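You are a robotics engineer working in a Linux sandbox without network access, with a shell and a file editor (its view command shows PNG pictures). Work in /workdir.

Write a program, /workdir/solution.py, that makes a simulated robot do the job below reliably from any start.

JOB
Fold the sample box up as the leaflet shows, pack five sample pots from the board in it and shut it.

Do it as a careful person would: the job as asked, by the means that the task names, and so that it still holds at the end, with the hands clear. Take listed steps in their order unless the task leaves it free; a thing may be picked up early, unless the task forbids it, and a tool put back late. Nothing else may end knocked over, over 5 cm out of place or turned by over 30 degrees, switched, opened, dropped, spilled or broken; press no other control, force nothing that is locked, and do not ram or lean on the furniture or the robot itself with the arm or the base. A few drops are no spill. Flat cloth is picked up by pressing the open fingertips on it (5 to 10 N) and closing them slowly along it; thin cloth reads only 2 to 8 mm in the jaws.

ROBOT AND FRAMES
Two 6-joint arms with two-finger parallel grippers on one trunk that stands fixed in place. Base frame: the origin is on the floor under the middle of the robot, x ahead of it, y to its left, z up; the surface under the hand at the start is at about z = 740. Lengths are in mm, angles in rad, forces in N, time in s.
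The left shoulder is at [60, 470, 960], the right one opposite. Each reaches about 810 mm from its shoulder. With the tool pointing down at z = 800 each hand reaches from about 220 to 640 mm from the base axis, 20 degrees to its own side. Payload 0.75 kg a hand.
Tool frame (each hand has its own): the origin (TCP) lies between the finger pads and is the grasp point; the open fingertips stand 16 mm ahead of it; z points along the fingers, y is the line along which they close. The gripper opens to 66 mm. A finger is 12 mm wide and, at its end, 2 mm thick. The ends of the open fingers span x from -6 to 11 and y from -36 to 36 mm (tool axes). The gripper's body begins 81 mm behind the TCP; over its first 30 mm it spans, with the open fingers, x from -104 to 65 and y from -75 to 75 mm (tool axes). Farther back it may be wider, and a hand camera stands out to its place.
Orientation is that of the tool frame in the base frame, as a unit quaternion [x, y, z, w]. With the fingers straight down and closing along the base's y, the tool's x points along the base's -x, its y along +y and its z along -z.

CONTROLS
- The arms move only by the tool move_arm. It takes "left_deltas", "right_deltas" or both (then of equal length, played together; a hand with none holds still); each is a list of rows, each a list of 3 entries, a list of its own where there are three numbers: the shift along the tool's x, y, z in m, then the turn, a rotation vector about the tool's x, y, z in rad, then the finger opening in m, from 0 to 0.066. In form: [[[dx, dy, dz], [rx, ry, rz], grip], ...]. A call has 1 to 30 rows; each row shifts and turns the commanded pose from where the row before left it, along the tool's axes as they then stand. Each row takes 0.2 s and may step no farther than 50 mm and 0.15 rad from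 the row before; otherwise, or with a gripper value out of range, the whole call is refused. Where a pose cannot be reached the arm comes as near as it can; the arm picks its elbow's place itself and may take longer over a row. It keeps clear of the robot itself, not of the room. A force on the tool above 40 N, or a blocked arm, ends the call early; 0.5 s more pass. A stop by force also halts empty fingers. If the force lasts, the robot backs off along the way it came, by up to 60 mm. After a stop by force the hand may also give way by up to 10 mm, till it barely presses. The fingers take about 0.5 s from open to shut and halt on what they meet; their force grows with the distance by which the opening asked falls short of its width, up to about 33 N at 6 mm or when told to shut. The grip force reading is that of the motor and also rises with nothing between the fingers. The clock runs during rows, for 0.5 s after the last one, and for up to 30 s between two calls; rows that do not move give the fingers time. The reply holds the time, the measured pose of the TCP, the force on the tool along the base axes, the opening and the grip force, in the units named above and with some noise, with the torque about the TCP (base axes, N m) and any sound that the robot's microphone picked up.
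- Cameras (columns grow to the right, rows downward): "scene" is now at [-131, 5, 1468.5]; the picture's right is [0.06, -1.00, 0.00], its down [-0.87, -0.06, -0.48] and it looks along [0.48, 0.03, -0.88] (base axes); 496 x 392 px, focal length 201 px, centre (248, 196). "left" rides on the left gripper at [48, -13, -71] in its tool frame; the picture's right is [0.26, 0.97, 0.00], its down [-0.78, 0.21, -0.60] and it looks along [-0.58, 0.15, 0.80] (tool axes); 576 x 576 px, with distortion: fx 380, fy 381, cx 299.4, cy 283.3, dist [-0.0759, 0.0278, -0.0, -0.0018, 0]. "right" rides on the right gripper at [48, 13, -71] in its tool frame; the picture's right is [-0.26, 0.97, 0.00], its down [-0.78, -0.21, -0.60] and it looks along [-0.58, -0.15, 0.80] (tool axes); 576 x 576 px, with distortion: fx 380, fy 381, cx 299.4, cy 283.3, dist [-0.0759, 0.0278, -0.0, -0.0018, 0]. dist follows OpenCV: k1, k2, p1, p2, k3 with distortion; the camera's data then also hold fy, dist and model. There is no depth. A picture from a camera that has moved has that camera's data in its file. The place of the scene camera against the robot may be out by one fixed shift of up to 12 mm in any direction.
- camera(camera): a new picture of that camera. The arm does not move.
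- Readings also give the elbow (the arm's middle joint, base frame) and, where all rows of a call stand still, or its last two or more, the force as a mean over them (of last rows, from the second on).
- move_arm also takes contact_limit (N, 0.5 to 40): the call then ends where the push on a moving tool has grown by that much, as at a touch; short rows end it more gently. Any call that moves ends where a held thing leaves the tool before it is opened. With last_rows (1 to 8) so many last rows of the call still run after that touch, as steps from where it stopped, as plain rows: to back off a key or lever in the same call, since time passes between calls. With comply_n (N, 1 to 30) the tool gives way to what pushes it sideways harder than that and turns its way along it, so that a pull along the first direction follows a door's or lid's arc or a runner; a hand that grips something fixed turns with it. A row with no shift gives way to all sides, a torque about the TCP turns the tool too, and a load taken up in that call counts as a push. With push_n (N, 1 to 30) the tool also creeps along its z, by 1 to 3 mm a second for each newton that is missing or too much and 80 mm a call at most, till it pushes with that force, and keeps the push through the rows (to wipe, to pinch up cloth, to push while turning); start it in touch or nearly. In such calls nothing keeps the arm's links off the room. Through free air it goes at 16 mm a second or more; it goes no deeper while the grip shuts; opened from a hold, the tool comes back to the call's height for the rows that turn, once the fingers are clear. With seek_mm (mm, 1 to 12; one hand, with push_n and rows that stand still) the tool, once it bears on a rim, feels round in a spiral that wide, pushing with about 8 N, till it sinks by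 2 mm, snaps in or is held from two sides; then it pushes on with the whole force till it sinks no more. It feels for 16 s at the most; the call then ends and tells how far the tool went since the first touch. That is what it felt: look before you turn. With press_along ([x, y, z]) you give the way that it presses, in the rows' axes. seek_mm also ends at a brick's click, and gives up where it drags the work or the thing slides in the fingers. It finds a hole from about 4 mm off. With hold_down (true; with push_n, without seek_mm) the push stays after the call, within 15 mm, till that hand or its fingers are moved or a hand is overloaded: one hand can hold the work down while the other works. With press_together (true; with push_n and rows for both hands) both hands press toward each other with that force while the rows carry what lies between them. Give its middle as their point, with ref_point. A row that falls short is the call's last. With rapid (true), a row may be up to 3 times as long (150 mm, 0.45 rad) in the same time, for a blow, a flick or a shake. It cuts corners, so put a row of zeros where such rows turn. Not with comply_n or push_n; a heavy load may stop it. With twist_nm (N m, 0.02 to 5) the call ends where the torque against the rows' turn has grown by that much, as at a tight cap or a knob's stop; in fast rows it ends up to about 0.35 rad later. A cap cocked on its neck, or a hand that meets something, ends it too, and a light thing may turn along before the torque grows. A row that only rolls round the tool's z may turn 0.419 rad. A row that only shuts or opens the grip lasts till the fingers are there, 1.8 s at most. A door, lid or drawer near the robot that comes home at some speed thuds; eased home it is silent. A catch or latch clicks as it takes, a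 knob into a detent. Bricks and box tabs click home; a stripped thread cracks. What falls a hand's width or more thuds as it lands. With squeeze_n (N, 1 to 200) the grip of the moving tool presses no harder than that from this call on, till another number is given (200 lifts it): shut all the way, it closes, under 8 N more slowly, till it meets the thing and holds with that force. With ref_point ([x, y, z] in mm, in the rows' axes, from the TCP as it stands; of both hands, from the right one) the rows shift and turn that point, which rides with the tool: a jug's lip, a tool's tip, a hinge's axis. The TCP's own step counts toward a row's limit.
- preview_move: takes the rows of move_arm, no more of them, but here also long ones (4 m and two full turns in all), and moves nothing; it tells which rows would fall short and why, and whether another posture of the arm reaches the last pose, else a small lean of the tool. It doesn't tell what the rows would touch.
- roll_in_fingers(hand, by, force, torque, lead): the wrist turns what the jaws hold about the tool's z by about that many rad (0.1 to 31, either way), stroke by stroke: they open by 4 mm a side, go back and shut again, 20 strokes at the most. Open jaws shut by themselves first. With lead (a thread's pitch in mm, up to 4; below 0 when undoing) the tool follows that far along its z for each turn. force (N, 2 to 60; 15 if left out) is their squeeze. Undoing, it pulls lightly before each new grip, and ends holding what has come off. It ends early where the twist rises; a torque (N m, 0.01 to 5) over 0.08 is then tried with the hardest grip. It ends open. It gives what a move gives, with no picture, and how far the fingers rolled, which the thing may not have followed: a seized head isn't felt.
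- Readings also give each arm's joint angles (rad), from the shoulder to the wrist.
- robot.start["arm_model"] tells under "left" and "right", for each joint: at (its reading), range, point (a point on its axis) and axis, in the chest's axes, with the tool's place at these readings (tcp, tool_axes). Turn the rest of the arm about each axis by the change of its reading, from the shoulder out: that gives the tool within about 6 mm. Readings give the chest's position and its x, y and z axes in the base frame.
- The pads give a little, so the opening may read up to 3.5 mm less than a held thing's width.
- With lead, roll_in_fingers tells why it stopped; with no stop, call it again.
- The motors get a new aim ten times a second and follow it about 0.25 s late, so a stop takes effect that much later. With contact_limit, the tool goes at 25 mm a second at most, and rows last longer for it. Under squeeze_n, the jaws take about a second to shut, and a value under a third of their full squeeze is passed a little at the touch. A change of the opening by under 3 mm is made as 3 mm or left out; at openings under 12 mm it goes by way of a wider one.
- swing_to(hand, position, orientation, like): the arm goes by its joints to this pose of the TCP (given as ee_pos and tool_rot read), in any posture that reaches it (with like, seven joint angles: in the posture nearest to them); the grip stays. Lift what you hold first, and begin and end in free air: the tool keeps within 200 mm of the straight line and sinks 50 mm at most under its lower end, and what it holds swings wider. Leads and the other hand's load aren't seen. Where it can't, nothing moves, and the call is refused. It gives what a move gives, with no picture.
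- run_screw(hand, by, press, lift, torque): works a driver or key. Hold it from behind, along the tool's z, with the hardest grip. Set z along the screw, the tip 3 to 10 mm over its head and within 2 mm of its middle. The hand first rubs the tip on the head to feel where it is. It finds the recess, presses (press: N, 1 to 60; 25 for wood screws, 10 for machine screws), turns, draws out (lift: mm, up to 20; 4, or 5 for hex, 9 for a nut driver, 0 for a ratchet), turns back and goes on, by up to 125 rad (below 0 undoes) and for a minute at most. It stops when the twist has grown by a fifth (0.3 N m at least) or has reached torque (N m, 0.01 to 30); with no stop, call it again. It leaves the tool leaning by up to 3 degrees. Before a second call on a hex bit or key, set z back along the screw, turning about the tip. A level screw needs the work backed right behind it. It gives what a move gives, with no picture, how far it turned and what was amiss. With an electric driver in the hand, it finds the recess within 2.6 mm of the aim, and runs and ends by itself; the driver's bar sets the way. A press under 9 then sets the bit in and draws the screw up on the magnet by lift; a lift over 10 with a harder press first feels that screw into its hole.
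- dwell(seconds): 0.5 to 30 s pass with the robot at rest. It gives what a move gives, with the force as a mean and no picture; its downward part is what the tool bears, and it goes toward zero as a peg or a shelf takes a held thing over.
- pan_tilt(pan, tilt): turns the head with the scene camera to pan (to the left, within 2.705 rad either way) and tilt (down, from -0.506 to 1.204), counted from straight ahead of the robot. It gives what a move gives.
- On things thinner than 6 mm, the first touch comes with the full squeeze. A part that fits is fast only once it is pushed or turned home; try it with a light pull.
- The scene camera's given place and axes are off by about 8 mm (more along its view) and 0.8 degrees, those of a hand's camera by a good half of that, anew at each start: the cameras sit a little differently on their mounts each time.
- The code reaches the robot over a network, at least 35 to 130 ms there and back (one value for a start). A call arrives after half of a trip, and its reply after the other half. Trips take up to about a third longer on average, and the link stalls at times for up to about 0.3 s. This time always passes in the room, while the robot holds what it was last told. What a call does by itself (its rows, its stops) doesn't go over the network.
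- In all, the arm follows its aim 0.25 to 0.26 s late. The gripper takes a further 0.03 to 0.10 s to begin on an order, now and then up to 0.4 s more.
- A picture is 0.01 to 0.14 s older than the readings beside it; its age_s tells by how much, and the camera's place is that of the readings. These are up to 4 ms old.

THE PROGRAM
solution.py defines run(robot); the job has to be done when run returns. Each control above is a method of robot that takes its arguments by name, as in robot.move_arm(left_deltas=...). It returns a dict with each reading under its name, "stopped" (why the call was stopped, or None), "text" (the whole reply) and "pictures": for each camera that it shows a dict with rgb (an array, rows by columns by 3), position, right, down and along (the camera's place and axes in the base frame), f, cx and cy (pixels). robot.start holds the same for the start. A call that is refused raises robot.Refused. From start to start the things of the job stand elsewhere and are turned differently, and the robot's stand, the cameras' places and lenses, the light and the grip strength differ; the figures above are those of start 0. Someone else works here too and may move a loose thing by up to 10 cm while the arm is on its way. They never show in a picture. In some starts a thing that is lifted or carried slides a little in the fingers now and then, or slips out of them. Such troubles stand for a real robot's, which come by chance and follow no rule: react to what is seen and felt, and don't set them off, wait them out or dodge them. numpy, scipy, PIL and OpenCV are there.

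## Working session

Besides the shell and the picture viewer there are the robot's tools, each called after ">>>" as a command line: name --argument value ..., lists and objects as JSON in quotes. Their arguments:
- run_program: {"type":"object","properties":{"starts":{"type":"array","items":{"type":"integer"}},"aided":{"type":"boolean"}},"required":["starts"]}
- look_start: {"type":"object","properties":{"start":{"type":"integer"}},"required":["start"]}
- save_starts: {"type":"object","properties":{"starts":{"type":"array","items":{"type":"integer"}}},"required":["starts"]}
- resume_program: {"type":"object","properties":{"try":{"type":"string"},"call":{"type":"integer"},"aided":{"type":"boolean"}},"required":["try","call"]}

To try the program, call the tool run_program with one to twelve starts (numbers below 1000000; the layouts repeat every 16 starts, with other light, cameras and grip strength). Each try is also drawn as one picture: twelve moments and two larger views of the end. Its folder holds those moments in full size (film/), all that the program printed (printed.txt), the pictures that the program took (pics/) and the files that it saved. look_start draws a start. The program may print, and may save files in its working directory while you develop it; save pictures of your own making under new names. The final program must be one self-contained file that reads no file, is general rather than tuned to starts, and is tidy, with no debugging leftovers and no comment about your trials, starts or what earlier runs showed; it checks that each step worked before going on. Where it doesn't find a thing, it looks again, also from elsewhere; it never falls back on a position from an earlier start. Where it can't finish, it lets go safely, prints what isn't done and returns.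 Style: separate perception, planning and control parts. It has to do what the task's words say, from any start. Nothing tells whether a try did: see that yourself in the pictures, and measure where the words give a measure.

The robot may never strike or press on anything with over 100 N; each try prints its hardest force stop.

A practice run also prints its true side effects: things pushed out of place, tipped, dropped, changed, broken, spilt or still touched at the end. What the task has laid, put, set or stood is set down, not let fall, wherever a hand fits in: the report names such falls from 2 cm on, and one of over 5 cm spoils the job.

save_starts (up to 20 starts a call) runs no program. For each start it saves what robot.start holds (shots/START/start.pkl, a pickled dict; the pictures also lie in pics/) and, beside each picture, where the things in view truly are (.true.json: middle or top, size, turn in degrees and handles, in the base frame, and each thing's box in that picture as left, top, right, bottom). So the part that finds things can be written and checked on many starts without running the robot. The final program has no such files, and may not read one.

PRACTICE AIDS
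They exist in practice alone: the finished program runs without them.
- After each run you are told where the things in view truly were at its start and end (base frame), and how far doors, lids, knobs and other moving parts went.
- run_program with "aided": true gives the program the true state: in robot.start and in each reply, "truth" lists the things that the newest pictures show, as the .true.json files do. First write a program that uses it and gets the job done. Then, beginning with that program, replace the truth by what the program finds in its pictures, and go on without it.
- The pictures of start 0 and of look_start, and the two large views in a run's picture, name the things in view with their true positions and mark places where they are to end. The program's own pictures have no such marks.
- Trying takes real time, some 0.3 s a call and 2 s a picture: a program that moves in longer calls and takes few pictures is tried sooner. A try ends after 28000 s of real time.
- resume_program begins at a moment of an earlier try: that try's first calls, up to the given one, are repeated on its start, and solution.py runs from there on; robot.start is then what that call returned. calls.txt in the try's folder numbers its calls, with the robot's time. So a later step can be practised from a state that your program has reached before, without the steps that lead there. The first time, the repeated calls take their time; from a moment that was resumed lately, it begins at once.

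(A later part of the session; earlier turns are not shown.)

```bash
cd /workdir && wc -l src/*.py dev/*.py && cat mk.sh && ls runs | tail -5
```

```text
   484 src/a_base.py
   519 src/b_vision.py
   785 src/c_plan.py
   179 src/d_control.py
   545 src/e_job.py
    56 dev/ab.py
    30 dev/collect.py
    28 dev/e1.py
     9 dev/e10.py
    24 dev/e2.py
    20 dev/e3.py
    26 dev/e4.py
    22 dev/e5.py
    15 dev/e6.py
    19 dev/e7.py
    17 dev/e8.py
    19 dev/e9.py
     7 dev/full.py
   106 dev/h.py
   131 dev/lib0.py
   110 dev/lib1.py
    18 dev/x1.py
     8 dev/x10.py
    22 dev/x11.py
     8 dev/x12.py
    36 dev/x2.py
     6 dev/x3.py
    29 dev/x4.py
    17 dev/x5.py
    14 dev/x6.py
    25 dev/x7.py
    36 dev/x8.py
    34 dev/x9.py
  3404 total
#!/bin/bash
cd /workdir; cat src/a_base.py src/b_vision.py src/c_plan.py src/d_control.py src/e_job.py dev/h.py "$@" > solution.py; python -c "exec(open('solution.py').read())"
094_start0
095_start1
096_start1
097_start1
098_start1
```

```bash
cd /workdir && cat src/a_base.py
```

```text
"""Fold a roll-end sample box, pack five pots in it and shut it.

Parts: geometry, models (arms, hands, box), perception, planning, control, and the job itself.
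Lengths are in mm. Joint angles are in rad, all other angles in degrees. The box frame has its origin on the table
under the middle of the base panel, Y toward the lid and X to the right as seen from the front wall.
"""
import contextlib
import functools
import itertools
import re
from dataclasses import dataclass, field, replace

import cv2
import numpy as np
from scipy.ndimage import map_coordinates
from scipy.sparse import coo_matrix
from scipy.sparse.csgraph import dijkstra
from scipy.spatial.distance import cdist
from scipy.spatial.transform import Rotation, Slerp


class Trouble(Exception):
    """A step cannot go on as it was planned."""


# ======================================================================================================================
# Geometry
# ======================================================================================================================

X, Y, Z = np.eye(3)


def sind(angle):
    return np.sin(np.radians(angle))


def cosd(angle):
    return np.cos(np.radians(angle))


def unit(v):
    v = np.asarray(v, float)
    return v / np.maximum(np.linalg.norm(v, axis=-1, keepdims=True), 1e-12)


def spin(axis, angle):
    """Rotation matrices about coordinate axis 0, 1 or 2 for any array of angles in rad."""
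    angle = np.asarray(angle, float)
    i, j = (axis + 1) % 3, (axis + 2) % 3
    rot = np.zeros(angle.shape + (3, 3))
    rot[..., axis, axis] = 1
    rot[..., i, i] = rot[..., j, j] = np.cos(angle)
    rot[..., j, i] = np.sin(angle)
    rot[..., i, j] = -rot[..., j, i]
    return rot


def turn(axis, degrees):
    return spin(axis, np.radians(degrees))


def from_rotvec(v):
    return cv2.Rodrigues(np.asarray(v, float))[0]


def to_rotvec(rot):
    return Rotation.from_matrix(rot).as_rotvec()


def rotate(rot, v):
    return (rot @ np.asarray(v, float)[..., None])[..., 0]


def wrap(degrees):
    return (degrees + 180.0) % 360.0 - 180.0


def vectors(x, y, z):
    return np.stack(np.broadcast_arrays(x, y, z), axis=-1).astype(float)


def ramp(start, end, step):
    """Even values after start, up to and with end, at most step apart."""
    start, end = np.asarray(start, float), np.asarray(end, float)
    count = max(1, int(np.ceil(np.linalg.norm(end - start) / step)))
    return np.linspace(start, end, count + 1)[1:]


def polyline(points, step):
    points = np.asarray(points, float)
    return np.concatenate([points[:1]] + [ramp(a, b, step) for a, b in zip(points, points[1:])])


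@dataclass
class Frame:
    origin: np.ndarray
    rot: np.ndarray

    @staticmethod
    def flat(x, y, yaw, z=0.0):
        return Frame(np.array([x, y, z], float), turn(2, yaw))

    @staticmethod
    def of_step(step):
        """The frame that is shifted by the first three numbers and turned by the last three."""
        return Frame(np.array(step[:3], float), from_rotvec(np.radians(step[3:])))

    def __matmul__(self, inner):
        return Frame(self.out(inner.origin), self.rot @ inner.rot)

    def inverse(self):
        return Frame(self.into(np.zeros(3)), self.rot.T)

    def out(self, points):
        return np.asarray(points, float) @ self.rot.T + self.origin

    def into(self, points):
        return (np.asarray(points, float) - self.origin) @ self.rot


@dataclass
class Solid:
    """A block whose upright edges may be rounded off, up to a cylinder."""
    frame: Frame
    half: tuple
    rounding: float = 0.0

    def distance(self, points):
        beyond = np.abs(self.frame.into(points)) - self.half
        flat = beyond[..., :2] + self.rounding
        side = np.hypot(*np.moveaxis(np.maximum(flat, 0), -1, 0)) + np.minimum(flat.max(-1), 0) - self.rounding
        top = beyond[..., 2]
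        return np.hypot(np.maximum(side, 0), np.maximum(top, 0)) + np.minimum(np.maximum(side, top), 0)

    def hides(self, eye, points, margin=0.0):
        start = self.frame.into(eye)
        ray = self.frame.into(points) - start + 1e-9
        half = np.add(self.half, margin)
        one, other = (-half - start) / ray, (half - start) / ray
        return np.maximum(np.minimum(one, other).max(-1), 0) < np.minimum(np.maximum(one, other).min(-1), 1)


# ======================================================================================================================
# Models: arms and hands
# ======================================================================================================================

HANDS = ('left', 'right')
OTHER = {'left': 'right', 'right': 'left'}
TABLE_Z = 740.0
SHOULDER = {'left': np.array([60.0, 470.0, 960.0]), 'right': np.array([60.0, -470.0, 960.0])}
UPPER_ARM, FOREARM, WRIST_TO_TCP = np.array([59.5, 0.0, 300.0]), 300.0, 199.8
JOINT_RANGE = np.array([[-3.054, 3.054], [-1.815, 1.2217], [0.3, 3.107], [-3.054, 3.054], [0.25, 2.199], [-3.054, 3.054]])
JOINT_STIFFNESS = np.array([75.0, 262.0, 330.0, 70.0, 145.0, 18.0])
FULL_GAP, TIP_AHEAD, PADS = 66.0, 16.0, np.array([4.0, 0.0, 8.0])
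TABLE = Solid(Frame.flat(510, 200, 0, TABLE_Z), (290, 500, 100))
PLINTH = Solid(Frame.flat(-67, 0, 0, 805), (250, 700, 33))


class Arm:
    """Where the links of one arm are, for an array of joint angles."""

    def __init__(self, hand, q):
        q = np.asarray(q, float)
        waist = spin(2, q[..., 0])
        upper = waist @ spin(1, q[..., 1])
        fore = upper @ spin(1, q[..., 2])
        rolled = fore @ spin(2, q[..., 3])
        self.rot = rolled @ spin(1, q[..., 4]) @ spin(2, q[..., 5])
        self.shoulder = np.broadcast_to(SHOULDER[hand], q.shape[:-1] + (3,))
        self.elbow = self.shoulder + upper @ UPPER_ARM
        self.wrist = self.elbow + fore[..., 2] * FOREARM
        self.tcp = self.wrist + self.rot[..., 2] * WRIST_TO_TCP
        self.axes = np.stack([waist[..., 2], waist[..., 1], waist[..., 1], fore[..., 2], rolled[..., 1],
                              self.rot[..., 2]], axis=-2)
        self.pivots = np.stack([self.shoulder] * 2 + [self.elbow] + [self.wrist] * 3, axis=-2)

    def torques(self, point, force):
        """Joint torques in N m that go with a force at a point of the hand."""
        levers = np.cross(self.axes, point[..., None, :] - self.pivots)
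        return (levers * np.asarray(force, float)[..., None, :]).sum(-1) / 1000

    def weight_torques(self):
        fore = self.wrist - self.elbow
        masses = [(0.8, self.shoulder + 0.75 * (self.elbow - self.shoulder), 1), (0.35, self.elbow + 0.35 * fore, 2),
                  (0.42, self.elbow + 0.83 * fore, 3), (0.12, self.wrist + 46 * self.rot[..., 2], 4),
                  (0.75, self.wrist + self.rot @ np.array([-10.0, 0.0, 110.0]), 5)]
        return sum(self.torques(place, -9.81 * mass * Z) * (np.arange(6) <= last) for mass, place, last in masses)

    def balls(self, gap):
        """Centres of the balls that cover fingers, hand and forearm, in the order of BALL_RADII."""
        hand = hand_balls(gap) @ np.swapaxes(self.rot, -1, -2) + self.tcp[..., None, :]
        fore = self.wrist[..., None, :] + FOREARM_BALLS[:, None] * (self.elbow - self.wrist)[..., None, :]
        return np.concatenate([hand, fore], axis=-2)


def solve_arm(hand, tcp, rot):
    """Joint angles for tool poses, elbow up and wrist bent down. Beyond its length the arm is stretched out."""
    x, y, z = np.moveaxis(tcp - rot[..., 2] * WRIST_TO_TCP - SHOULDER[hand], -1, 0)
    upper, offset = np.linalg.norm(UPPER_ARM), np.arctan2(UPPER_ARM[0], UPPER_ARM[2])
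    cosine = np.clip((x * x + y * y + z * z - upper ** 2 - FOREARM ** 2) / (2 * upper * FOREARM), -1, 1)
    bend = np.arccos(cosine)
    waist = np.arctan2(y, x)
    shoulder = np.arctan2(np.hypot(x, y), z) - np.arctan2(FOREARM * np.sin(bend), upper + FOREARM * cosine) - offset
    wrist = np.swapaxes(spin(2, waist) @ spin(1, shoulder + bend + offset), -1, -2) @ rot
    return np.stack([waist, shoulder, bend + offset, np.arctan2(wrist[..., 1, 2], wrist[..., 0, 2]),
                     np.arccos(np.clip(wrist[..., 2, 2], -1, 1)), np.arctan2(wrist[..., 2, 1], -wrist[..., 2, 0])], -1)


def cover_hand():
    """Balls (x, y, z, radius) in the tool frame, for shut fingers, and the finger that each one rides on."""
    finger = [(x, y, z, r) for xs, y, z, r in [((1, 7), 1.7, 13, 2.6), ((-1, 9), 4, 4, 4), ((-3, 10), 6, -6, 6),
                                               ((-5, 12), 9, -18, 8), ((-10, 3, 16), 13, -33, 10),
                                               ((-16, 2, 19), 16, -48, 12), ((-10, 10), 17, -64, 12)] for x in xs]
    body = [(x, y, -85, 13) for x in (-9, 9) for y in (-64, -43, -21, 0, 21, 43, 64)]
    body += [(x, y, z, 20) for x in (-19, -2) for y in (-13, 13) for z in (-110, -135)]
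    body += [(x, y, z, 17) for x, z in ((-97, -113), (-76, -121), (-50, -118)) for y in (-9, 9)]
    body += [(x, y, -84, 14) for x in (32, 52) for y in (-13, 13)]
    body += [(-3, 0, z, 40) for z in (-165, -195)]
    balls = [(x, side * y, z, r) for side in (-1, 1) for x, y, z, r in finger] + body
    return np.array(balls, float), np.repeat([-1.0, 1.0, 0.0], [len(finger), len(finger), len(body)])


HAND_BALLS, BALL_SIDES = cover_hand()
FOREARM_BALLS = np.linspace(0.15, 0.9, 6)
BALL_RADII = np.r_[HAND_BALLS[:, 3], np.full(len(FOREARM_BALLS), 36.0)]
ON_FINGER = np.r_[BALL_SIDES != 0, np.zeros(len(FOREARM_BALLS), bool)]


def hand_balls(gap):
    return HAND_BALLS[:, :3] + np.multiply.outer(np.asarray(gap, float) / 2, BALL_SIDES)[..., None] * Y


def hand_rot(heading=0.0, tilt=0.0, lean=0.0, flip=1):
    """Fingers down, closing along the heading; the wrist tilts toward the heading and leans to the left of it.

    The finger at flip * y of the tool is the one that lies ahead."""
    upright = np.array([[0.0, flip, 0.0], [flip, 0.0, 0.0], [0.0, 0.0, -1.0]])
    return turn(2, heading) @ turn(1, tilt) @ turn(0, -np.asarray(lean, float)) @ upright


def fingertip(rot, side=0, gap=0.0):
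    """In the tool frame, the lowest point of one finger's end (side +-1) or the point between the two (side 0)."""
    return vectors(4 - 5 * np.clip(10 * rot[..., 2, 0], -1, 1), np.multiply(side, gap) / 2, TIP_AHEAD)


@dataclass
class Stroke:
    """Poses of a hand in a row, with the finger gap, the opening to ask for, and the force to exert at the tip."""
    tcp: np.ndarray
    rot: np.ndarray
    tip: np.ndarray
    gap: np.ndarray
    grip: np.ndarray
    force: np.ndarray

    @staticmethod
    def of_tip(points, rot, gap=0.0, side=0, grip=None, force=(0, 0, 0)):
        points, rot = np.atleast_2d(np.asarray(points, float)), np.asarray(rot, float).reshape(-1, 3, 3)
        count = max(len(points), len(rot), np.size(gap), np.size(grip), len(np.atleast_2d(force)))
        rot, gap = np.broadcast_to(rot, (count, 3, 3)), np.broadcast_to(np.asarray(gap, float), count)
        points = np.broadcast_to(points, (count, 3))
        grip = np.clip(np.broadcast_to(gap if grip is None else grip, count), 0, FULL_GAP)
        return Stroke(points - rotate(rot, fingertip(rot, side, gap)), rot, points, gap, grip,
                      np.broadcast_to(np.asarray(force, float), (count, 3)))

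    @staticmethod
    def of_pads(points, rot, gap=0.0):
        """Poses with the middle of the finger pads at these points."""
        return Stroke.of_tip(points + rotate(rot, fingertip(rot) - PADS), rot, gap)

    def __len__(self):
        return len(self.tcp)

    def __add__(self, other):
        return Stroke(*(np.concatenate(pair) for pair in zip(vars(self).values(), vars(other).values())))

    def __getitem__(self, rows):
        rows = [rows] if np.isscalar(rows) else rows
        return Stroke(*(part[rows] for part in vars(self).values()))

    def placed(self, frame):
        return Stroke(frame.out(self.tcp), frame.rot @ self.rot, frame.out(self.tip), self.gap, self.grip,
                      self.force @ frame.rot.T)

    def shifted(self, by):
        return replace(self, tcp=self.tcp + by, tip=self.tip + by)

    def turned(self, rot):
        """The same way of the tip, with the hand turned about it."""
        return replace(self, tcp=self.tip + (self.tcp - self.tip) @ rot.T, rot=rot @ self.rot)

    def onward(self, by, step):
        """A straight move on from the last pose."""
        shifts = ramp(np.zeros(3), by, step)
        return self[[-1] * len(shifts)].shifted(shifts)

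    def pushing(self, force):
        return replace(self, force=np.broadcast_to(np.asarray(force, float), self.force.shape))

    def opened(self, gap):
        return replace(self, gap=np.full(len(self), float(gap)), grip=np.full(len(self), float(gap)))


# ======================================================================================================================
# Models: the box and the things around it
# ======================================================================================================================

CARD = 3.0
POT_RADIUS, POT_HEIGHT, POT_LID, POT_COUNT = 21.0, 25.0, 9.0, 5
BOARD_HALF = (80.0, 120.0, 4.5)
LEAFLET_SHEET = np.array([(-210, -96.5, 0), (210, -96.5, 0), (210, 40, 265), (-210, 40, 265)])
TAB_SPAN, TAB_LENGTH, SLOT_SPAN, SLOT_ROW = (39, 72), 2.8, (38, 74), (-69.5, -65.5)


@dataclass
class Panel:
    """A panel of the flat blank: its outline, the middle of its crease, and the heading from it to its parent."""
    parent: str
    crease: tuple
    heading: float
    outline: list

    def __post_init__(self):
        self.outline = np.array(self.outline, float)
        self.frame = Frame.flat(*self.crease, self.heading)
        self.length = -self.frame.into(vectors(*self.outline.T, 0))[:, 0].min()

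    def mirrored(self):
        return Panel(self.parent.replace('right', 'left'), (-self.crease[0], self.crease[1]), 180 - self.heading,
                     self.outline[::-1] * (-1, 1))

    def folded(self, angle):
        """The move that takes the flat panel to this angle against its parent."""
        hinge = self.frame.origin + Z * CARD / 2
        rot = self.frame.rot @ turn(1, angle) @ self.frame.rot.T
        return Frame(hinge - rot @ hinge, rot)


def cut_blank():
    def both(half):
        return half + [(-x, y) for x, y in half[::-1]]

    panels = {
        'base': Panel('', (0, 0), 0, both([(101.5, -74), (101.5, 74)])),
        'right side': Panel('base', (101.5, 0), 180, [(101.5, -70.7), (150.8, -70.7), (150.8, 70.8), (101.5, 70.8)]),
        'right front ear': Panel('right side', (126, -70.7), 90,
                                 [(104.2, -70.7), (104.2, -129.8), (139, -129.8), (148.7, -110), (148.7, -70.7)]),
        'right back ear': Panel('right side', (126, 70.8), -90,
                                [(103.5, 70.8), (148.5, 70.8), (148.5, 108.5), (138.5, 128.6), (103.5, 128.6)]),
        'front wall': Panel('base', (0, -74), 90, both([(102.4, -123.4), (102.4, -74)])),
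        'wall top': Panel('front wall', (0, -123.4), 90, both([(98.3, -130.1), (98.5, -123.4)])),
        'inner wall': Panel('wall top', (0, -130.1), 90, both([(96.7, -175.6), (98.3, -130.1)])),
        'back wall': Panel('base', (0, 74), -90, both([(101.3, 74), (101.3, 123.2)])),
        'lid': Panel('back wall', (0, 123.2), -90, both([(96.8, 123.2), (96.8, 261.2)])),
        'right lid wing': Panel('lid', (96.8, 207), 180, [(96.8, 129), (106.5, 133), (115.8, 140.7), (125.7, 153.5),
                                                          (136.4, 174.6), (136.4, 239), (96.8, 253.8)]),
        'lid flap': Panel('lid', (0, 261.5), -90, both([(90.8, 261.5), (79.3, 300)])),
    }
    panels.update({name.replace('right', 'left'): p.mirrored() for name, p in panels.items() if 'right' in name})
    return panels


PANELS = cut_blank()


def lineage(name):
    """A panel and those that it hangs on."""
    return [name] + lineage(PANELS[name].parent) if name else []


@dataclass
class Box:
    x: float
    y: float
    yaw: float
    angles: dict = field(default_factory=lambda: dict.fromkeys(list(PANELS)[1:], 0.0))

    @property
    def frame(self):
        return on_table(self.place)

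    @property
    def place(self):
        return np.array([self.x, self.y, self.yaw])

    def at(self, place):
        return Box(*map(float, place), dict(self.angles))

    def bent(self, angles):
        return Box(self.x, self.y, self.yaw, {**self.angles, **angles})

    def panel_frames(self):
        """For each panel, the frame that takes its points in the flat blank to where they now are."""
        frames = {'base': self.frame}
        for name, angle in self.angles.items():
            frames[name] = frames[PANELS[name].parent] @ PANELS[name].folded(angle)
        return frames

    def solids(self):
        result = {}
        for name, frame in self.panel_frames().items():
            low, high = PANELS[name].outline.min(0), PANELS[name].outline.max(0)
            result[name] = Solid(frame @ Frame.flat(*(low + high) / 2, 0, CARD / 2), (*(high - low) / 2, CARD / 2))
        return result

    def raised_solids(self):
        return {name: solid for name, solid in self.solids().items() if solid.frame.origin[2] > TABLE_Z + 1.5 * CARD}

    def rim(self, step, hung_on=('base',)):
        """Points along the outlines of these panels and of all that hang on them."""
        rims = [frame.out(polyline(vectors(*np.r_[PANELS[name].outline, PANELS[name].outline[:1]].T, CARD / 2), step)[1:])
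                for name, frame in self.panel_frames().items() if set(lineage(name)) & set(hung_on)]
        return np.concatenate([np.empty((0, 3)), *rims])


def apart(box, other):
    """How far the corners of two bases lie from each other, at the most."""
    corners = vectors(*PANELS['base'].outline.T, 0)
    return np.linalg.norm(box.frame.out(corners) - other.frame.out(corners), axis=1).max()


def on_table(place):
    return Frame.flat(*place, TABLE_Z)


def board_solid(place):
    return Solid(on_table(place) @ Frame.flat(0, 0, 0, BOARD_HALF[2]), BOARD_HALF)


def leaflet_solids(place):
    """The leaning sheet and the plate that it stands on."""
    if place is None:
        return []
    (half, foot, _), (_, top, height) = LEAFLET_SHEET[1:3]
    sheet = Frame(np.array([0, (foot + top) / 2, height / 2]), turn(0, np.degrees(np.arctan2(height, top - foot))))
    return [Solid(on_table(place) @ sheet, (half, np.hypot(height, top - foot) / 2, 2)),
            Solid(on_table(place) @ Frame.flat(0, 0, 0, 10), (half, -foot, 10))]


def pot_solid(foot, margin=0.0):
    radius, half = POT_RADIUS + margin, POT_HEIGHT / 2
    return Solid(Frame.flat(foot[0], foot[1], 0, foot[2] + half), (radius, radius, half + margin), radius)


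@dataclass
class World:
    """All that is known of the table: places of box, board and leaflet, feet of loose pots, spots of packed ones."""
    box: Box
    board: np.ndarray
    leaflet: np.ndarray
    pots: list
    packed: list = field(default_factory=list)

    def fixtures(self):
        return [PLINTH, board_solid(self.board), *leaflet_solids(self.leaflet), *map(pot_solid, self.pots)]

    def screens(self):
        """The things that may hide a part of the box."""
        return self.fixtures()[1:] + self.contents()

    def contents(self):
        return [pot_solid(self.box.frame.out([x, y, CARD])) for x, y in self.packed]

    def foot(self, x, y):
        """The point on which a pot would stand here: in the box, on the board or on the table."""
        point = np.array([x, y, TABLE_Z])
        return point + Z * (CARD if self.in_box(point) else 2 * BOARD_HALF[2] * (board_solid(self.board).distance(point + Z) < 0))

    def in_box(self, point):
        return bool((np.abs(self.box.frame.into(point)[:2]) < PANELS['base'].outline.max(0)).all())

    def may_stand(self, x, y):
        """Whether a pot outside the box can be here."""
        point = self.foot(x, y) + POT_HEIGHT * Z
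        return not self.in_box(point) and all(solid.distance(point) > 0 for solid in [PLINTH, *leaflet_solids(self.leaflet)])

    def without(self, pot):
        return replace(self, pots=[other for other in self.pots if np.linalg.norm(other - pot) > POT_RADIUS])

    def bent(self, angles):
        return replace(self, box=self.box.bent(angles))

    def at(self, place):
        return replace(self, box=self.box.at(place))
```

```bash
cd /workdir && sed -n 1,420p src/c_plan.py
```

```text
# ======================================================================================================================
# Planning: room for the arms
# ======================================================================================================================

WRIST_REACH, BODY_MARGIN, HAND_MARGIN, FINGER_MARGIN, AMPLE = 597.0, 8.0, 14.0, 2.0, 20.0


def joint_room(hand, joints):
    """For each posture, how far it is from the ends of the arm's range, in mm at the hand."""
    ends = np.minimum(joints - JOINT_RANGE[:, 0], JOINT_RANGE[:, 1] - joints).min(-1)
    upper = np.linalg.norm(UPPER_ARM)
    bend = joints[..., 2] - np.arctan2(UPPER_ARM[0], UPPER_ARM[2])
    stretch = np.sqrt(upper ** 2 + FOREARM ** 2 + 2 * upper * FOREARM * np.cos(bend))
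    return np.minimum(200 * (ends - 0.09), WRIST_REACH - stretch)


def ball_room(balls, world, touching=(), leading=()):
    """For each posture, the mm that hand and forearm have to spare, but for panels that the fingers touch or lead along."""
    clear = np.where(ON_FINGER, np.inf, balls[..., 2] - TABLE_Z - CARD)
    for solid in world.fixtures():
        clear = np.minimum(clear, solid.distance(balls))
    near = np.full_like(clear, np.inf)
    for name, solid in [*world.box.raised_solids().items(), *enumerate(world.contents())]:
        if name not in leading:
            near = np.minimum(near, np.where(ON_FINGER & (name in touching), np.inf, solid.distance(balls)))
    clear, near = clear - BALL_RADII, near - BALL_RADII
    return np.where(ON_FINGER, 3 * (np.minimum(clear, near) - FINGER_MARGIN),
                    np.minimum(clear - BODY_MARGIN, 3 * (near - 2 * FINGER_MARGIN))).min(-1)


def room_between(balls, others):
    """For each posture of one arm, the mm to spare from all the postures of the other."""
    gaps = cdist(balls.reshape(-1, 3), others.reshape(-1, 3)) - np.tile(BALL_RADII, others[..., 0, 0].size)
    return (gaps.min(-1).reshape(balls.shape[:-1]) - BALL_RADII).min(-1) - HAND_MARGIN


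def park_joints(hand):
    waist = 40.0 if hand == 'left' else 0.0
    return solve_arm(hand, SHOULDER[hand] + vectors(200 * cosd(waist), 200 * sind(waist), 80), hand_rot(waist + 90))


def plan_travel(hand, start, goal, gap, world, others, laden=False):
    """Joint angles along a free way between two postures, lifting the arm as far as needed."""
    def spare(joints):
        arm = Arm(hand, joints)
        balls = arm.balls(gap)
        rooms = [ball_room(balls, world), room_between(balls, others)]
        if laden:
            solids = [TABLE, *world.fixtures(), *world.box.solids().values()]
            rooms += [solid.distance(arm.tcp + arm.rot @ PADS) - 1.5 * POT_RADIUS for solid in solids]
        return np.min(rooms, axis=0)

    def lifted(joints, by):
        return joints - by * np.eye(6)[1]

    needed, park = min(6.0, spare(np.array([start, goal])).min() - 1), park_joints(hand)
    lifts = sorted(itertools.product((0, 0.12, 0.25, 0.4, 0.6), repeat=2), key=sum)
    routes = [[lifted(start, a), lifted(goal, b)] for a, b in lifts]
    routes += [[lifted(start, a), np.r_[start[0], park[1:3], start[3:]], np.r_[goal[0], park[1:3], goal[3:]], lifted(goal, b)]
               for a, b in lifts]
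    for route in routes:
        if spare(polyline([start, *route, goal], 0.06)).min() >= needed:
            return polyline([start, *route, goal], 0.17)[1:]
    raise Trouble(f'there is no free way for the {hand} arm')


def leaning(hand, points, lean, roll):
    """Fingers down, the wrist leaning toward the arm's shoulder."""
    x, y, _ = np.moveaxis(SHOULDER[hand] - points, -1, 0)
    return hand_rot(np.degrees(np.arctan2(y, x)), lean) @ turn(2, roll)


def plan_view(hand, seat, points, distance, world, others, near, taken=()):
    """A posture in which the hand's camera sees most of these points, from another side than in the views already taken."""
    target = points.mean(0)
    lean, roll, factor = grid(np.arange(-30, 46, 7.5), np.arange(-180, 180, 15.0), [0.8, 1.0, 1.25]).T
    rots = leaning(hand, target, lean, roll)
    along = rots @ seat.rot[:, 2]
    tcps = target - along * (distance * factor)[:, None] - rots @ seat.origin
    joints = solve_arm(hand, tcps, rots)
    rays = unit((points - tcps[:, None]) @ rots - seat.origin)
    fingers = hand_balls(FULL_GAP)[BALL_SIDES != 0] - seat.origin
    hidden = ((fingers ** 2).sum(-1) - (rays @ fingers.T) ** 2 < (HAND_BALLS[BALL_SIDES != 0, 3] + 3) ** 2).any(-1)
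    seen = ~hidden & (np.abs(rays @ seat.rot[:, :2]).max(-1) < 0.7 * rays @ seat.rot[:, 2])
    merit = (80 * seen.mean(-1) - 60 * np.hypot(along[:, 0], along[:, 1]) ** 2 - 50 * np.abs(factor - 1)
             - 4 * np.abs(joints - near).max(-1))
    for view in taken:
        merit += 25 * np.minimum(np.linalg.norm(rots[:, :, 0] - view.carrier().rot[:, 0], axis=-1), 1.4)
    reachable = np.flatnonzero(joint_room(hand, joints) > 5)
    balls = Arm(hand, joints[reachable]).balls(FULL_GAP)
    free = reachable[(ball_room(balls, world) > 12) & (room_between(balls, others) > 10)
                     & (balls[..., 2].min(-1) > TABLE_Z + 70)]
    return joints[free[np.argmax(merit[free])]] if len(free) else None


# ======================================================================================================================
# Planning: the strokes of each step, in the frame of the box
# ======================================================================================================================

@dataclass(eq=False)
class Way:
    """One way to do a step: named strokes, the panels that the fingers touch, and the panel angles passed through."""
    strokes: dict
    touching: tuple = ()
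    stages: tuple = ({},)
    held_on: tuple = ()
    cost: float = 0.0
    frame: Frame = field(default_factory=lambda: Frame.flat(0, 0, 0))
    leading: tuple = ()
    partners: tuple = ()

    def __post_init__(self):
        self.outline = sum((s[np.unique(np.linspace(0, len(s) - 1, 4).astype(int))] for s in self.strokes.values()),
                           next(iter(self.strokes.values()))[0]).placed(self.frame)


@dataclass
class Plan:
    """A way and the hand that takes it; for the other hand, a pose that holds the box down or a plan of its own."""
    way: Way
    hand: str
    merit: float
    hold: Stroke = None
    partner: 'Plan' = None


def on_flap(radius, angle, inward=0.0):
    """In the frame of a crease, a point of its flap."""
    return vectors(-radius * cosd(angle) + inward * sind(angle), 0, CARD / 2 + radius * sind(angle) + inward * cosd(angle))


def level_tilt(gap, clear=0.0):
    """The tilt at which one finger stands on the card and the other is so far off the table."""
    return -np.degrees(np.arcsin((CARD - clear) / gap))


def seating(flip, lean, beyond=6.0):
    """One finger comes down on the table beyond a flap's edge, and the hand rocks onto the other, behind the crease."""
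    outer = vectors(BEHIND - FULL_GAP, 0, 0)
    rots = hand_rot(0, level_tilt(FULL_GAP) + np.array([-SEAT_ROCK, 0, SEAT_ROCK, SEAT_ROCK]), lean, flip)
    above = np.r_[vectors(-beyond, 0, [75, 45, 22, 12, 7]), ramp([-beyond, 0, 7], 7 * Z, 4)]
    return {'descend': Stroke.of_tip(outer + above, rots[0], FULL_GAP, -flip),
            'outer seat': Stroke.of_tip(outer, rots[0], FULL_GAP, -flip),
            'inner seat': Stroke.of_tip(vectors(BEHIND, 0, CARD), rots[1:], FULL_GAP, flip, force=-SEAT_PUSH * Z)}


def pumping(length, flip, lean, lifts):
    """The outer finger takes the flap by its edge, and the hand rocks on the inner one to lift it.

    The flap keeps a part of each lift, so that the next one, from the next of these angles, takes it higher."""
    push, strokes = -17 * Z, {}
    for number, start in enumerate(lifts):
        anchor = vectors(2 if number else BEHIND, 0, CARD)
        to_edge = on_flap(length, start + np.r_[np.linspace(0, 2.1, 8), 2.8, 4, ramp(4, PUMP, 4)], -CARD / 2) - anchor
        slopes, width = np.degrees(np.arctan2(to_edge[:, 2], -to_edge[:, 0])), np.linalg.norm(to_edge, axis=1)
        tilts = slopes - slopes[0] + level_tilt(width[0], TIP_CLEAR + start / 15)
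        gaps = width * cosd(slopes - tilts)
        closing = np.r_[FULL_GAP, ramp(FULL_GAP, gaps[0], 5), [gaps[0]] * 3]
        opening = np.minimum(gaps[-1] + 3 + 5 * np.arange(9), FULL_GAP)
        strokes[f'pinch {number}'] = Stroke.of_tip(
            anchor, hand_rot(0, level_tilt(closing, TIP_CLEAR + start / 15), lean, flip), closing, flip,
            np.where(closing > gaps[0], closing, gaps[0] - OVERCLOSE), push)
        rock = Stroke.of_tip(anchor, hand_rot(0, tilts[1:], lean, flip), gaps[1:], flip, gaps[1:] - OVERCLOSE, push)
        ease = Stroke.of_tip(anchor, hand_rot(0, np.linspace(tilts[-1], 2, 9), lean, flip), opening, flip)
        strokes.update({f'rock {number}': rock, f'ease {number}': (rock[[-1, -1]] + ease).pushing(LIGHT_PUSH)})
    return strokes


def forking(length, flip, lean):
    """From the end of the prising, one finger goes under the lifted flap, the other comes down on it, and they shut."""
    tilt, gap, depth = -30.0, 34.0, 20.0
    upward, across = vectors(sind(tilt), 0, cosd(tilt)), vectors(cosd(tilt), 0, -sind(tilt))
    beside = on_flap(length, 19, -CARD / 2) - 3 * across
    under = beside - upward * (beside[2] - 3) / upward[2]
    share, rot = np.linspace(0, 1, 9)[1:], hand_rot(0, tilt, lean, flip)
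    fork = Stroke.of_tip(np.linspace(vectors(4 - FULL_GAP, 0, 9), under, 9)[1:],
                         hand_rot(0, 4 + (tilt - 4) * share, lean, flip), FULL_GAP + (gap - FULL_GAP) * share ** 2, -flip)
    inner = on_flap(length - depth, np.array([28, 28, 39, 50, 60, 60, 60]), CARD / 2)
    meet = Stroke.of_tip(np.linspace(under + across * gap, inner[0], 6)[1:-1], rot, np.linspace(gap, 14, 6)[1:-1], flip)
    shut = Stroke.of_tip(inner, rot, [14, 14, 10, 6, CARD, CARD, CARD], flip, [14, 14, 10, 6, 0, 0, 0])
    return {'fork': fork, 'shut': meet + shut}, length - depth


def swinging(radius, start, end, flip, lean, gap=0.0):
    angles = ramp(start, end, 6)
    return Stroke.of_tip(on_flap(radius, angles), hand_rot(0, angles - 90, lean, flip), gap)


def creasing(start, behind, points, overclose, flip, lean):
    """With a standing flap between the fingers, one goes down behind it and the other presses it over by these points."""
    anchor, push = vectors(behind, 0, CARD), -18 * Z
    over = Stroke.of_tip(anchor + 10 * Z, hand_rot(0, 3, lean, flip), FULL_GAP, flip)
    to_flap = np.r_[vectors([-64], 0, [3]), points - anchor]
    gaps = np.linalg.norm(to_flap, axis=1)
    crease = Stroke.of_tip(anchor, hand_rot(0, np.degrees(np.arctan2(to_flap[:, 2], -to_flap[:, 0])), lean, flip), gaps, flip,
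                           gaps - overclose, push)
    part = Stroke.of_tip(np.linspace(start, anchor + 10 * Z, 7)[1:], hand_rot(0, np.linspace(-15, 3, 7)[1:], lean, flip),
                         np.minimum(np.linspace(0, 80, 7)[1:], FULL_GAP), flip)
    return {'part': part, 'anchor': over.shifted(-10 * Z), 'crease': crease,
            'leave': replace(crease, grip=gaps + 4)[np.r_[-1, len(gaps) - 1:0:-2]].pushing(LIGHT_PUSH) + over + over.onward(70 * Z, 20)}


SEAT_ROCK, SEAT_PUSH, SEAT_LEVER, TIP_CLEAR, BEHIND = 2.2, 12.0, 56.0, 0.25, 7.0
PUMP, OVERCLOSE, SWING, EAR_PEAK, LIGHT_PUSH = 43.0, 11.0, 128.0, 147.0, -10 * Z
FLAP_PEAKS = {'left side': 158.0, 'right side': 158.0, 'left lid wing': 172.0,
              'right lid wing': 172.0, 'lid flap': 116.0}
FLAP_LIFTS = (0, 17)
LEANS = (0, -12, 12, -24, 24)


def rest_angle(peak):
    """Where a crease springs back to."""
    return 0.65 * (peak - 11)


@functools.cache
def flap_ways(name):
    """Ways to fold a flap while its parent lies flat."""
    panel, peak, ways = PANELS[name], FLAP_PEAKS[name], []
    angles, swing = ramp(70, peak, 8), min(peak, SWING)
    points = np.r_[vectors([-14], 0, [17]), on_flap(np.linspace(24, 30, len(angles)), angles, -CARD / 2)]
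    for along, flip, lean in itertools.product((0, -22, 22), (1, -1), LEANS):
        fork, radius = forking(panel.length, flip, lean)
        strokes = {**seating(flip, lean), **pumping(panel.length, flip, lean, FLAP_LIFTS), **fork,
                   'fold': swinging(radius, 60, swing, flip, lean), 'return': swinging(radius, swing, rest_angle(swing), flip, lean)}
        if peak > swing:
            strokes.update(creasing(on_flap(radius, rest_angle(swing)), 46, points, 0, flip, lean))
        else:
            opened = strokes['return'][[-1] * 3].opened(34)
            strokes['leave'] = opened + opened.onward(-60 * opened.rot[0, :, 2], 20)
        ways.append(Way(strokes, (name,), ({name: 60}, {name: swing}), (), abs(along) / 8 + abs(lean) / 3,
                        panel.frame @ Frame.flat(0, along, 0)))
    return tuple(ways)


@functools.cache
def ear_ways(name):
    """One finger stands inside the ear, and the other comes round it from outside and takes the ear along.

    The first sweep keeps the finger flat on the ear, so that it cannot push the side wall over and jam the ear."""
    ear, side = PANELS[name], PANELS[PANELS[name].parent]
    outward, onward = -side.frame.rot[:, 0], -ear.frame.rot[:, 0]
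    corner, push = vectors(side.crease[0], ear.crease[1], CARD), -16 * Z

    def beside_ear(radius, angle, clear):
        radius, angle, clear = (np.reshape(value, (-1, 1)) for value in (radius, angle, clear))
        return (corner + radius * (cosd(angle) * onward - sind(angle) * outward)
                + clear * (sind(angle) * onward + cosd(angle) * outward))

    def sweeping(radius, start, end, least, flip):
        angles = np.r_[[start] * 3, ramp(start, end, 7)]
        anchor = beside_ear(radius, end, -CARD / 2)[0]
        outer = beside_ear(np.maximum(radius * cosd(end - angles), least), angles, np.r_[28, 20, 13, np.linspace(7, 0, len(angles) - 3)])
        x, y, _ = (anchor - outer).T
        gaps = np.minimum(np.hypot(x, y), FULL_GAP)
        return Stroke.of_tip(anchor, hand_rot(np.degrees(np.arctan2(y, x)), np.interp(gaps, [5, 40], [0, 4]), 0, flip), gaps, flip)

    ways = []
    for flip in (1, -1):
        sweeps = [sweeping(*sweep, flip) for sweep in EAR_SWEEPS]
        strokes = {'descend': sweeps[0][[0] * 3].shifted(vectors(0, 0, [75, 45, 15]))}
        for number, (sweep, onward_sweep) in enumerate(zip(sweeps, sweeps[1:] + [None])):
            back = sweep[[-1, -1, -2, -3, -4, -5, -6, -8, -10, 1, 0, 0]].pushing(LIGHT_PUSH)
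            if onward_sweep:
                above = Stroke.of_tip(np.linspace(sweep.tip[0], onward_sweep.tip[0], 5) + 10 * Z, Slerp([0, 4], Rotation.from_matrix(
                    [sweep.rot[0], onward_sweep.rot[0]]))(range(5)).as_matrix(), FULL_GAP, flip)
            else:
                above = back.onward(70 * Z, 18).pushing(0)
            strokes.update({f'anchor {number}': sweep[0], f'return {number}': back + above,
                            f'sweep {number}': (sweep + replace(sweep[[-1] * 2], grip=np.zeros(2))).pushing(push)})
        ways.append(Way(strokes, (name, ear.parent), tuple({name: angle} for angle in (0, 60, EAR_PEAK))))
    return tuple(ways)


EAR_SWEEPS = ((47, 0, 56, 26), (40, 26, 110, 30), (50, 58, EAR_PEAK, 30))
FRONT = ('front wall', 'wall top', 'inner wall', 'left front ear', 'right front ear')
SIDES = ('left side', 'right side')
LID = ('back wall', 'lid', 'left lid wing', 'right lid wing', 'lid flap')
ROLLED, TWIST_TILT = dict.fromkeys(FRONT + SIDES, 90.0), -52.0


def raising(flip, lean):
    """The edge of the inner wall is bent up a little; the outer finger goes under it and lifts the front wall by it.

    The finger keeps to a circle that holds the three panels taut."""
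    def outer(points, tilts=-45):
        return Stroke.of_tip(points, hand_rot(0, tilts, lean, flip), FULL_GAP, -flip)

    bending = {**seating(flip, lean), **pumping(PANELS['wall top'].length + PANELS['inner wall'].length, flip, lean, FLAP_LIFTS[:1])}
    under = outer(np.linspace((-109, 0, 6), (-111, 0, 3), 8), np.linspace(-4, -45, 8)) + outer(ramp((-111, 0, 3), (-87, 0, 3), 6))
    slopes, sink = ramp(1, 86, 5), outer(on_flap(88, ramp(86, 27, 9)))
    return {**{name: stroke.shifted(-PANELS['front wall'].length * X) for name, stroke in bending.items()},
            'stand': under + outer(on_flap(np.interp(slopes, [15, 86], [87, 90]), slopes)), 'sink': sink,
            'enter': sink[[-1] * 4].shifted(np.outer([-70, -45, -20, 0], sink.rot[-1, :, 2]))}


def twisting(flip, lean):
    """The fingers hold inner wall and wall top flat between them, so that only the crease at their tips can give."""
    wall, tilt = TWIST_TILT + 90, TWIST_TILT
    hinge, rot = on_flap(PANELS['front wall'].length, wall), hand_rot(0, tilt, lean, flip)
    gaps, tilts = np.r_[ramp(44, 6, 7), 3, 3, 3], ramp(tilt, tilt + 90, 6)
    insert = Stroke.of_tip(on_flap(ramp(86, PANELS['front wall'].length, 8), wall), rot, 44)
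    twist = Stroke.of_tip(hinge, hand_rot(0, tilts, lean, flip), CARD, 0, 0)
    shares = np.linspace(0, 1, 9)[1:]
    part = Stroke.of_tip(on_flap(49 - 4 * shares, wall, -CARD / 2 - 6 * shares), hand_rot(0, tilt + 50 * (1 - shares), lean, flip),
                         np.minimum(130 * shares, FULL_GAP), -flip)
    return {'clamp': insert + Stroke.of_tip(hinge, rot, gaps, 0, gaps * (gaps > CARD)), 'twist': twist,
            'part': twist[np.flatnonzero(tilts > tilt + 46)[::-1]] + part}


def rolling(flip, lean):
    """The outer finger backs the front wall, the inner one takes the inner wall down, and both squeeze it home."""
    walls = ramp(TWIST_TILT + 85, 90, 7)
    rear = Stroke.of_tip(on_flap(45.5, walls, -CARD / 2), hand_rot(0, TWIST_TILT, lean, flip), FULL_GAP, -flip,
                         force=np.outer(walls / 90, 3 * X))

    def outside(heights, tilts, gaps, grips, inward, down):
        return Stroke.of_tip(vectors(-CARD / 2, 0, heights), hand_rot(0, tilts, lean, flip), gaps, -flip, grips,
                             vectors(inward, 0, np.negative(down)))

    gaps, tilts, heights, down = polyline([(FULL_GAP, TWIST_TILT, 47, 0), (22, -45, 47, 0), (22, -25, 46, 8), (23, -3, 45, 10),
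                                           (35, -3, 38, 5), (36, 2, 28, 5), (36, 2, 9, 3)], 4).T
    closing = np.r_[ramp(36, 10, 2), 10, 10, 10]
    opened = outside(12, [4, 2, 0], 34, 34, 0, 0)
    return {'rear': rear, 'roll': outside(heights, tilts, gaps, gaps, 3, down),
            'squeeze': outside(9, np.interp(closing, [10, 26], [-1, 2]), closing, np.minimum(closing, 2 * closing - 26), 3, 3),
            'shear': outside(9, np.r_[ramp(-2, 7, 1.5), 7, 7], 10, 0, 3, 6),
            'regrip': outside(9, [6, 3, 0, -3, -3, -3, -3, -3], [14] * 4 + [10] * 4, [14] * 4 + [0] * 4, 0, 0),
            'leave': opened + opened.onward(70 * Z, 20)}


@functools.cache
def front_ways():
    """Ways to raise the front wall and to roll it over the ears."""
    ways = []
    for along, flip, lean in itertools.product((0, -18, 18), (1, -1), LEANS[:3]):
        strokes = {**raising(flip, lean), **twisting(flip, lean), **rolling(flip, lean)}
        ways.append(Way(strokes, FRONT, ({}, {'front wall': 45}, {'front wall': 75}, ROLLED), ('base',), abs(along) / 8 + abs(lean) / 3,
                        PANELS['front wall'].frame @ Frame.flat(0, along, 0), FRONT))
    return tuple(ways)


@functools.cache
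def wall_ways(name, angle=80.0):
    """Ways to take hold of a side wall that stands at about this angle, and to leave it upright."""
    ways = []
    for along, flip, lean in itertools.product((0, -30, 30), (1, -1), (0, -20, 20)):
        descend = Stroke.of_tip(on_flap(30, angle) + vectors(0, 0, [60, 35, 15, 0]), hand_rot(0, angle - 90, lean, flip), 40)
        upright = swinging(30, angle, 90 if angle == 90 else 97, flip, lean)
        opened = upright[[-1] * 3].opened(34)
        strokes = {'descend': descend, 'hold': descend[[-1] * 4].opened(0),
                   'leave': upright + upright[[-1] * 3] + opened + opened.onward(60 * Z, 20)}
        ways.append(Way(strokes, (name,), cost=abs(along) / 8 + abs(lean) / 3, frame=PANELS[name].frame @ Frame.flat(0, along, 0)))
    return tuple(ways)


@functools.cache
def drag_ways():
    """Ways to drag the flat blank with a fingertip."""
    ways = []
    for heading, y in itertools.product(range(0, 360, 45), (30, 60)):
        descend = Stroke.of_tip(vectors(0, y, CARD + np.array([170, 120, 70, 40, 20, 10])), hand_rot(heading))
        ways.append(Way({'descend': descend, 'hold': descend[-1].shifted(-10 * Z), 'leave': descend[:1:-1]}))
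    return tuple(ways)


def grip_ways(box):
    """Ways to move the box: by a side wall if one stands."""
    angle = 90.0 if box.angles['front wall'] > 50 else 80.0
    return sum((wall_ways(name, angle) for name in SIDES if box.angles[name] > 50), ()) or drag_ways()


def on_lid(wall, lid):
    """The frame that takes points of the flat lid to where they are at these angles of back wall and lid."""
    return PANELS['back wall'].folded(wall) @ PANELS['lid'].folded(lid)


@functools.cache
def back_ways():
    """Ways to raise the back wall by a wing of the lid, which swivels between the fingertips."""
    def holding(side, flip, angles, leans):
        pivots = [on_lid(min(angle, 90), max(angle - 90, 0)).out([side * PANELS['lid'].outline[0, 0], 210, 30]) for angle in angles]
        return Stroke.of_pads(np.array(pivots), hand_rot(180, 0, leans, flip))

    ways, angles = [], np.r_[0, ramp(0, 102, 4)]
    for side, flip, leans in itertools.product((1, -1), (1, -1), ((0, 40), (20, 46), (-20, 40))):
        rise = holding(side, flip, angles, np.interp(angles, angles[[0, -1]], leans))
        sink = rise[::-1][:int((angles > BACK_REST).sum())]
        opened = sink[[-1] * 3].opened(34)
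        strokes = {'descend': rise[[0] * 4].opened(40).shifted(np.outer([-70, -45, -20, 0], rise.rot[0, :, 2])),
                   'hold': rise[[0] * 4], 'rise': rise[1:], 'sink': sink,
                   'leave': opened + opened.onward(-60 * opened.rot[0, :, 2], 20)}
        ways.append(Way(strokes, (), ({}, {'back wall': 45}, {'back wall': 90, 'lid': 12}), FRONT[:3], abs(leans[0]) / 10, leading=LID))
    return tuple(ways)


def lid_top(slope, along):
    """A point on the outside of the lid, so far from its hinge, while the back wall stands."""
    return vectors(0, 74 - along * cosd(slope) + CARD / 2 * sind(slope), 50.7 + along * sind(slope) + CARD / 2 * cosd(slope))


@functools.cache
def tuck_ways():
    """Ways for the hand in front: it keeps the box from sliding, then takes the lid by its edge and tucks the flap in."""
    ways = []
    for (tilt, gap, inmost), flip, lean in itertools.product(((-25, 35, 104), (-15, 40, 97)), (1, -1), (0, -15, 15, -28, 28)):
        def fork(points, tilts=tilt):
            return Stroke.of_tip(points, hand_rot(90, tilts, lean, flip), gap, flip)

        edge = inmost + 26
        around = polyline([(0, -84, 38), (0, -102, 60), (0, -100, 125), lid_top(32, edge) + 20 * Z, lid_top(32, edge)], 12)
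        pressed = fork(lid_top(np.array([7, 5, 3.5, 2, 1, 0.5]), 128))
        strokes = {'descend': fork(polyline([(0, -92, 110), (0, -86, 38), (0, -77, 36)], 15), -38),
                   'take': fork(around, np.interp(range(len(around)), [3, 9], [-38, tilt])) + fork(lid_top(ramp(32, 25, 2), edge)),
                   'push': fork(lid_top(np.linspace(25, 21, 9), np.linspace(edge, inmost, 9))),
                   'tuck': fork(lid_top(ramp(21, 13, 2), inmost + np.array([0, 0, 1, 2]))),
                   'slip': fork(lid_top(np.linspace(12.5, 9, 6), np.linspace(inmost + 6, 128, 6))),
                   'press': pressed, 'leave': pressed.onward(20 * Z, 4) + pressed.shifted(20 * Z).onward(60 * Z, 20)}
```

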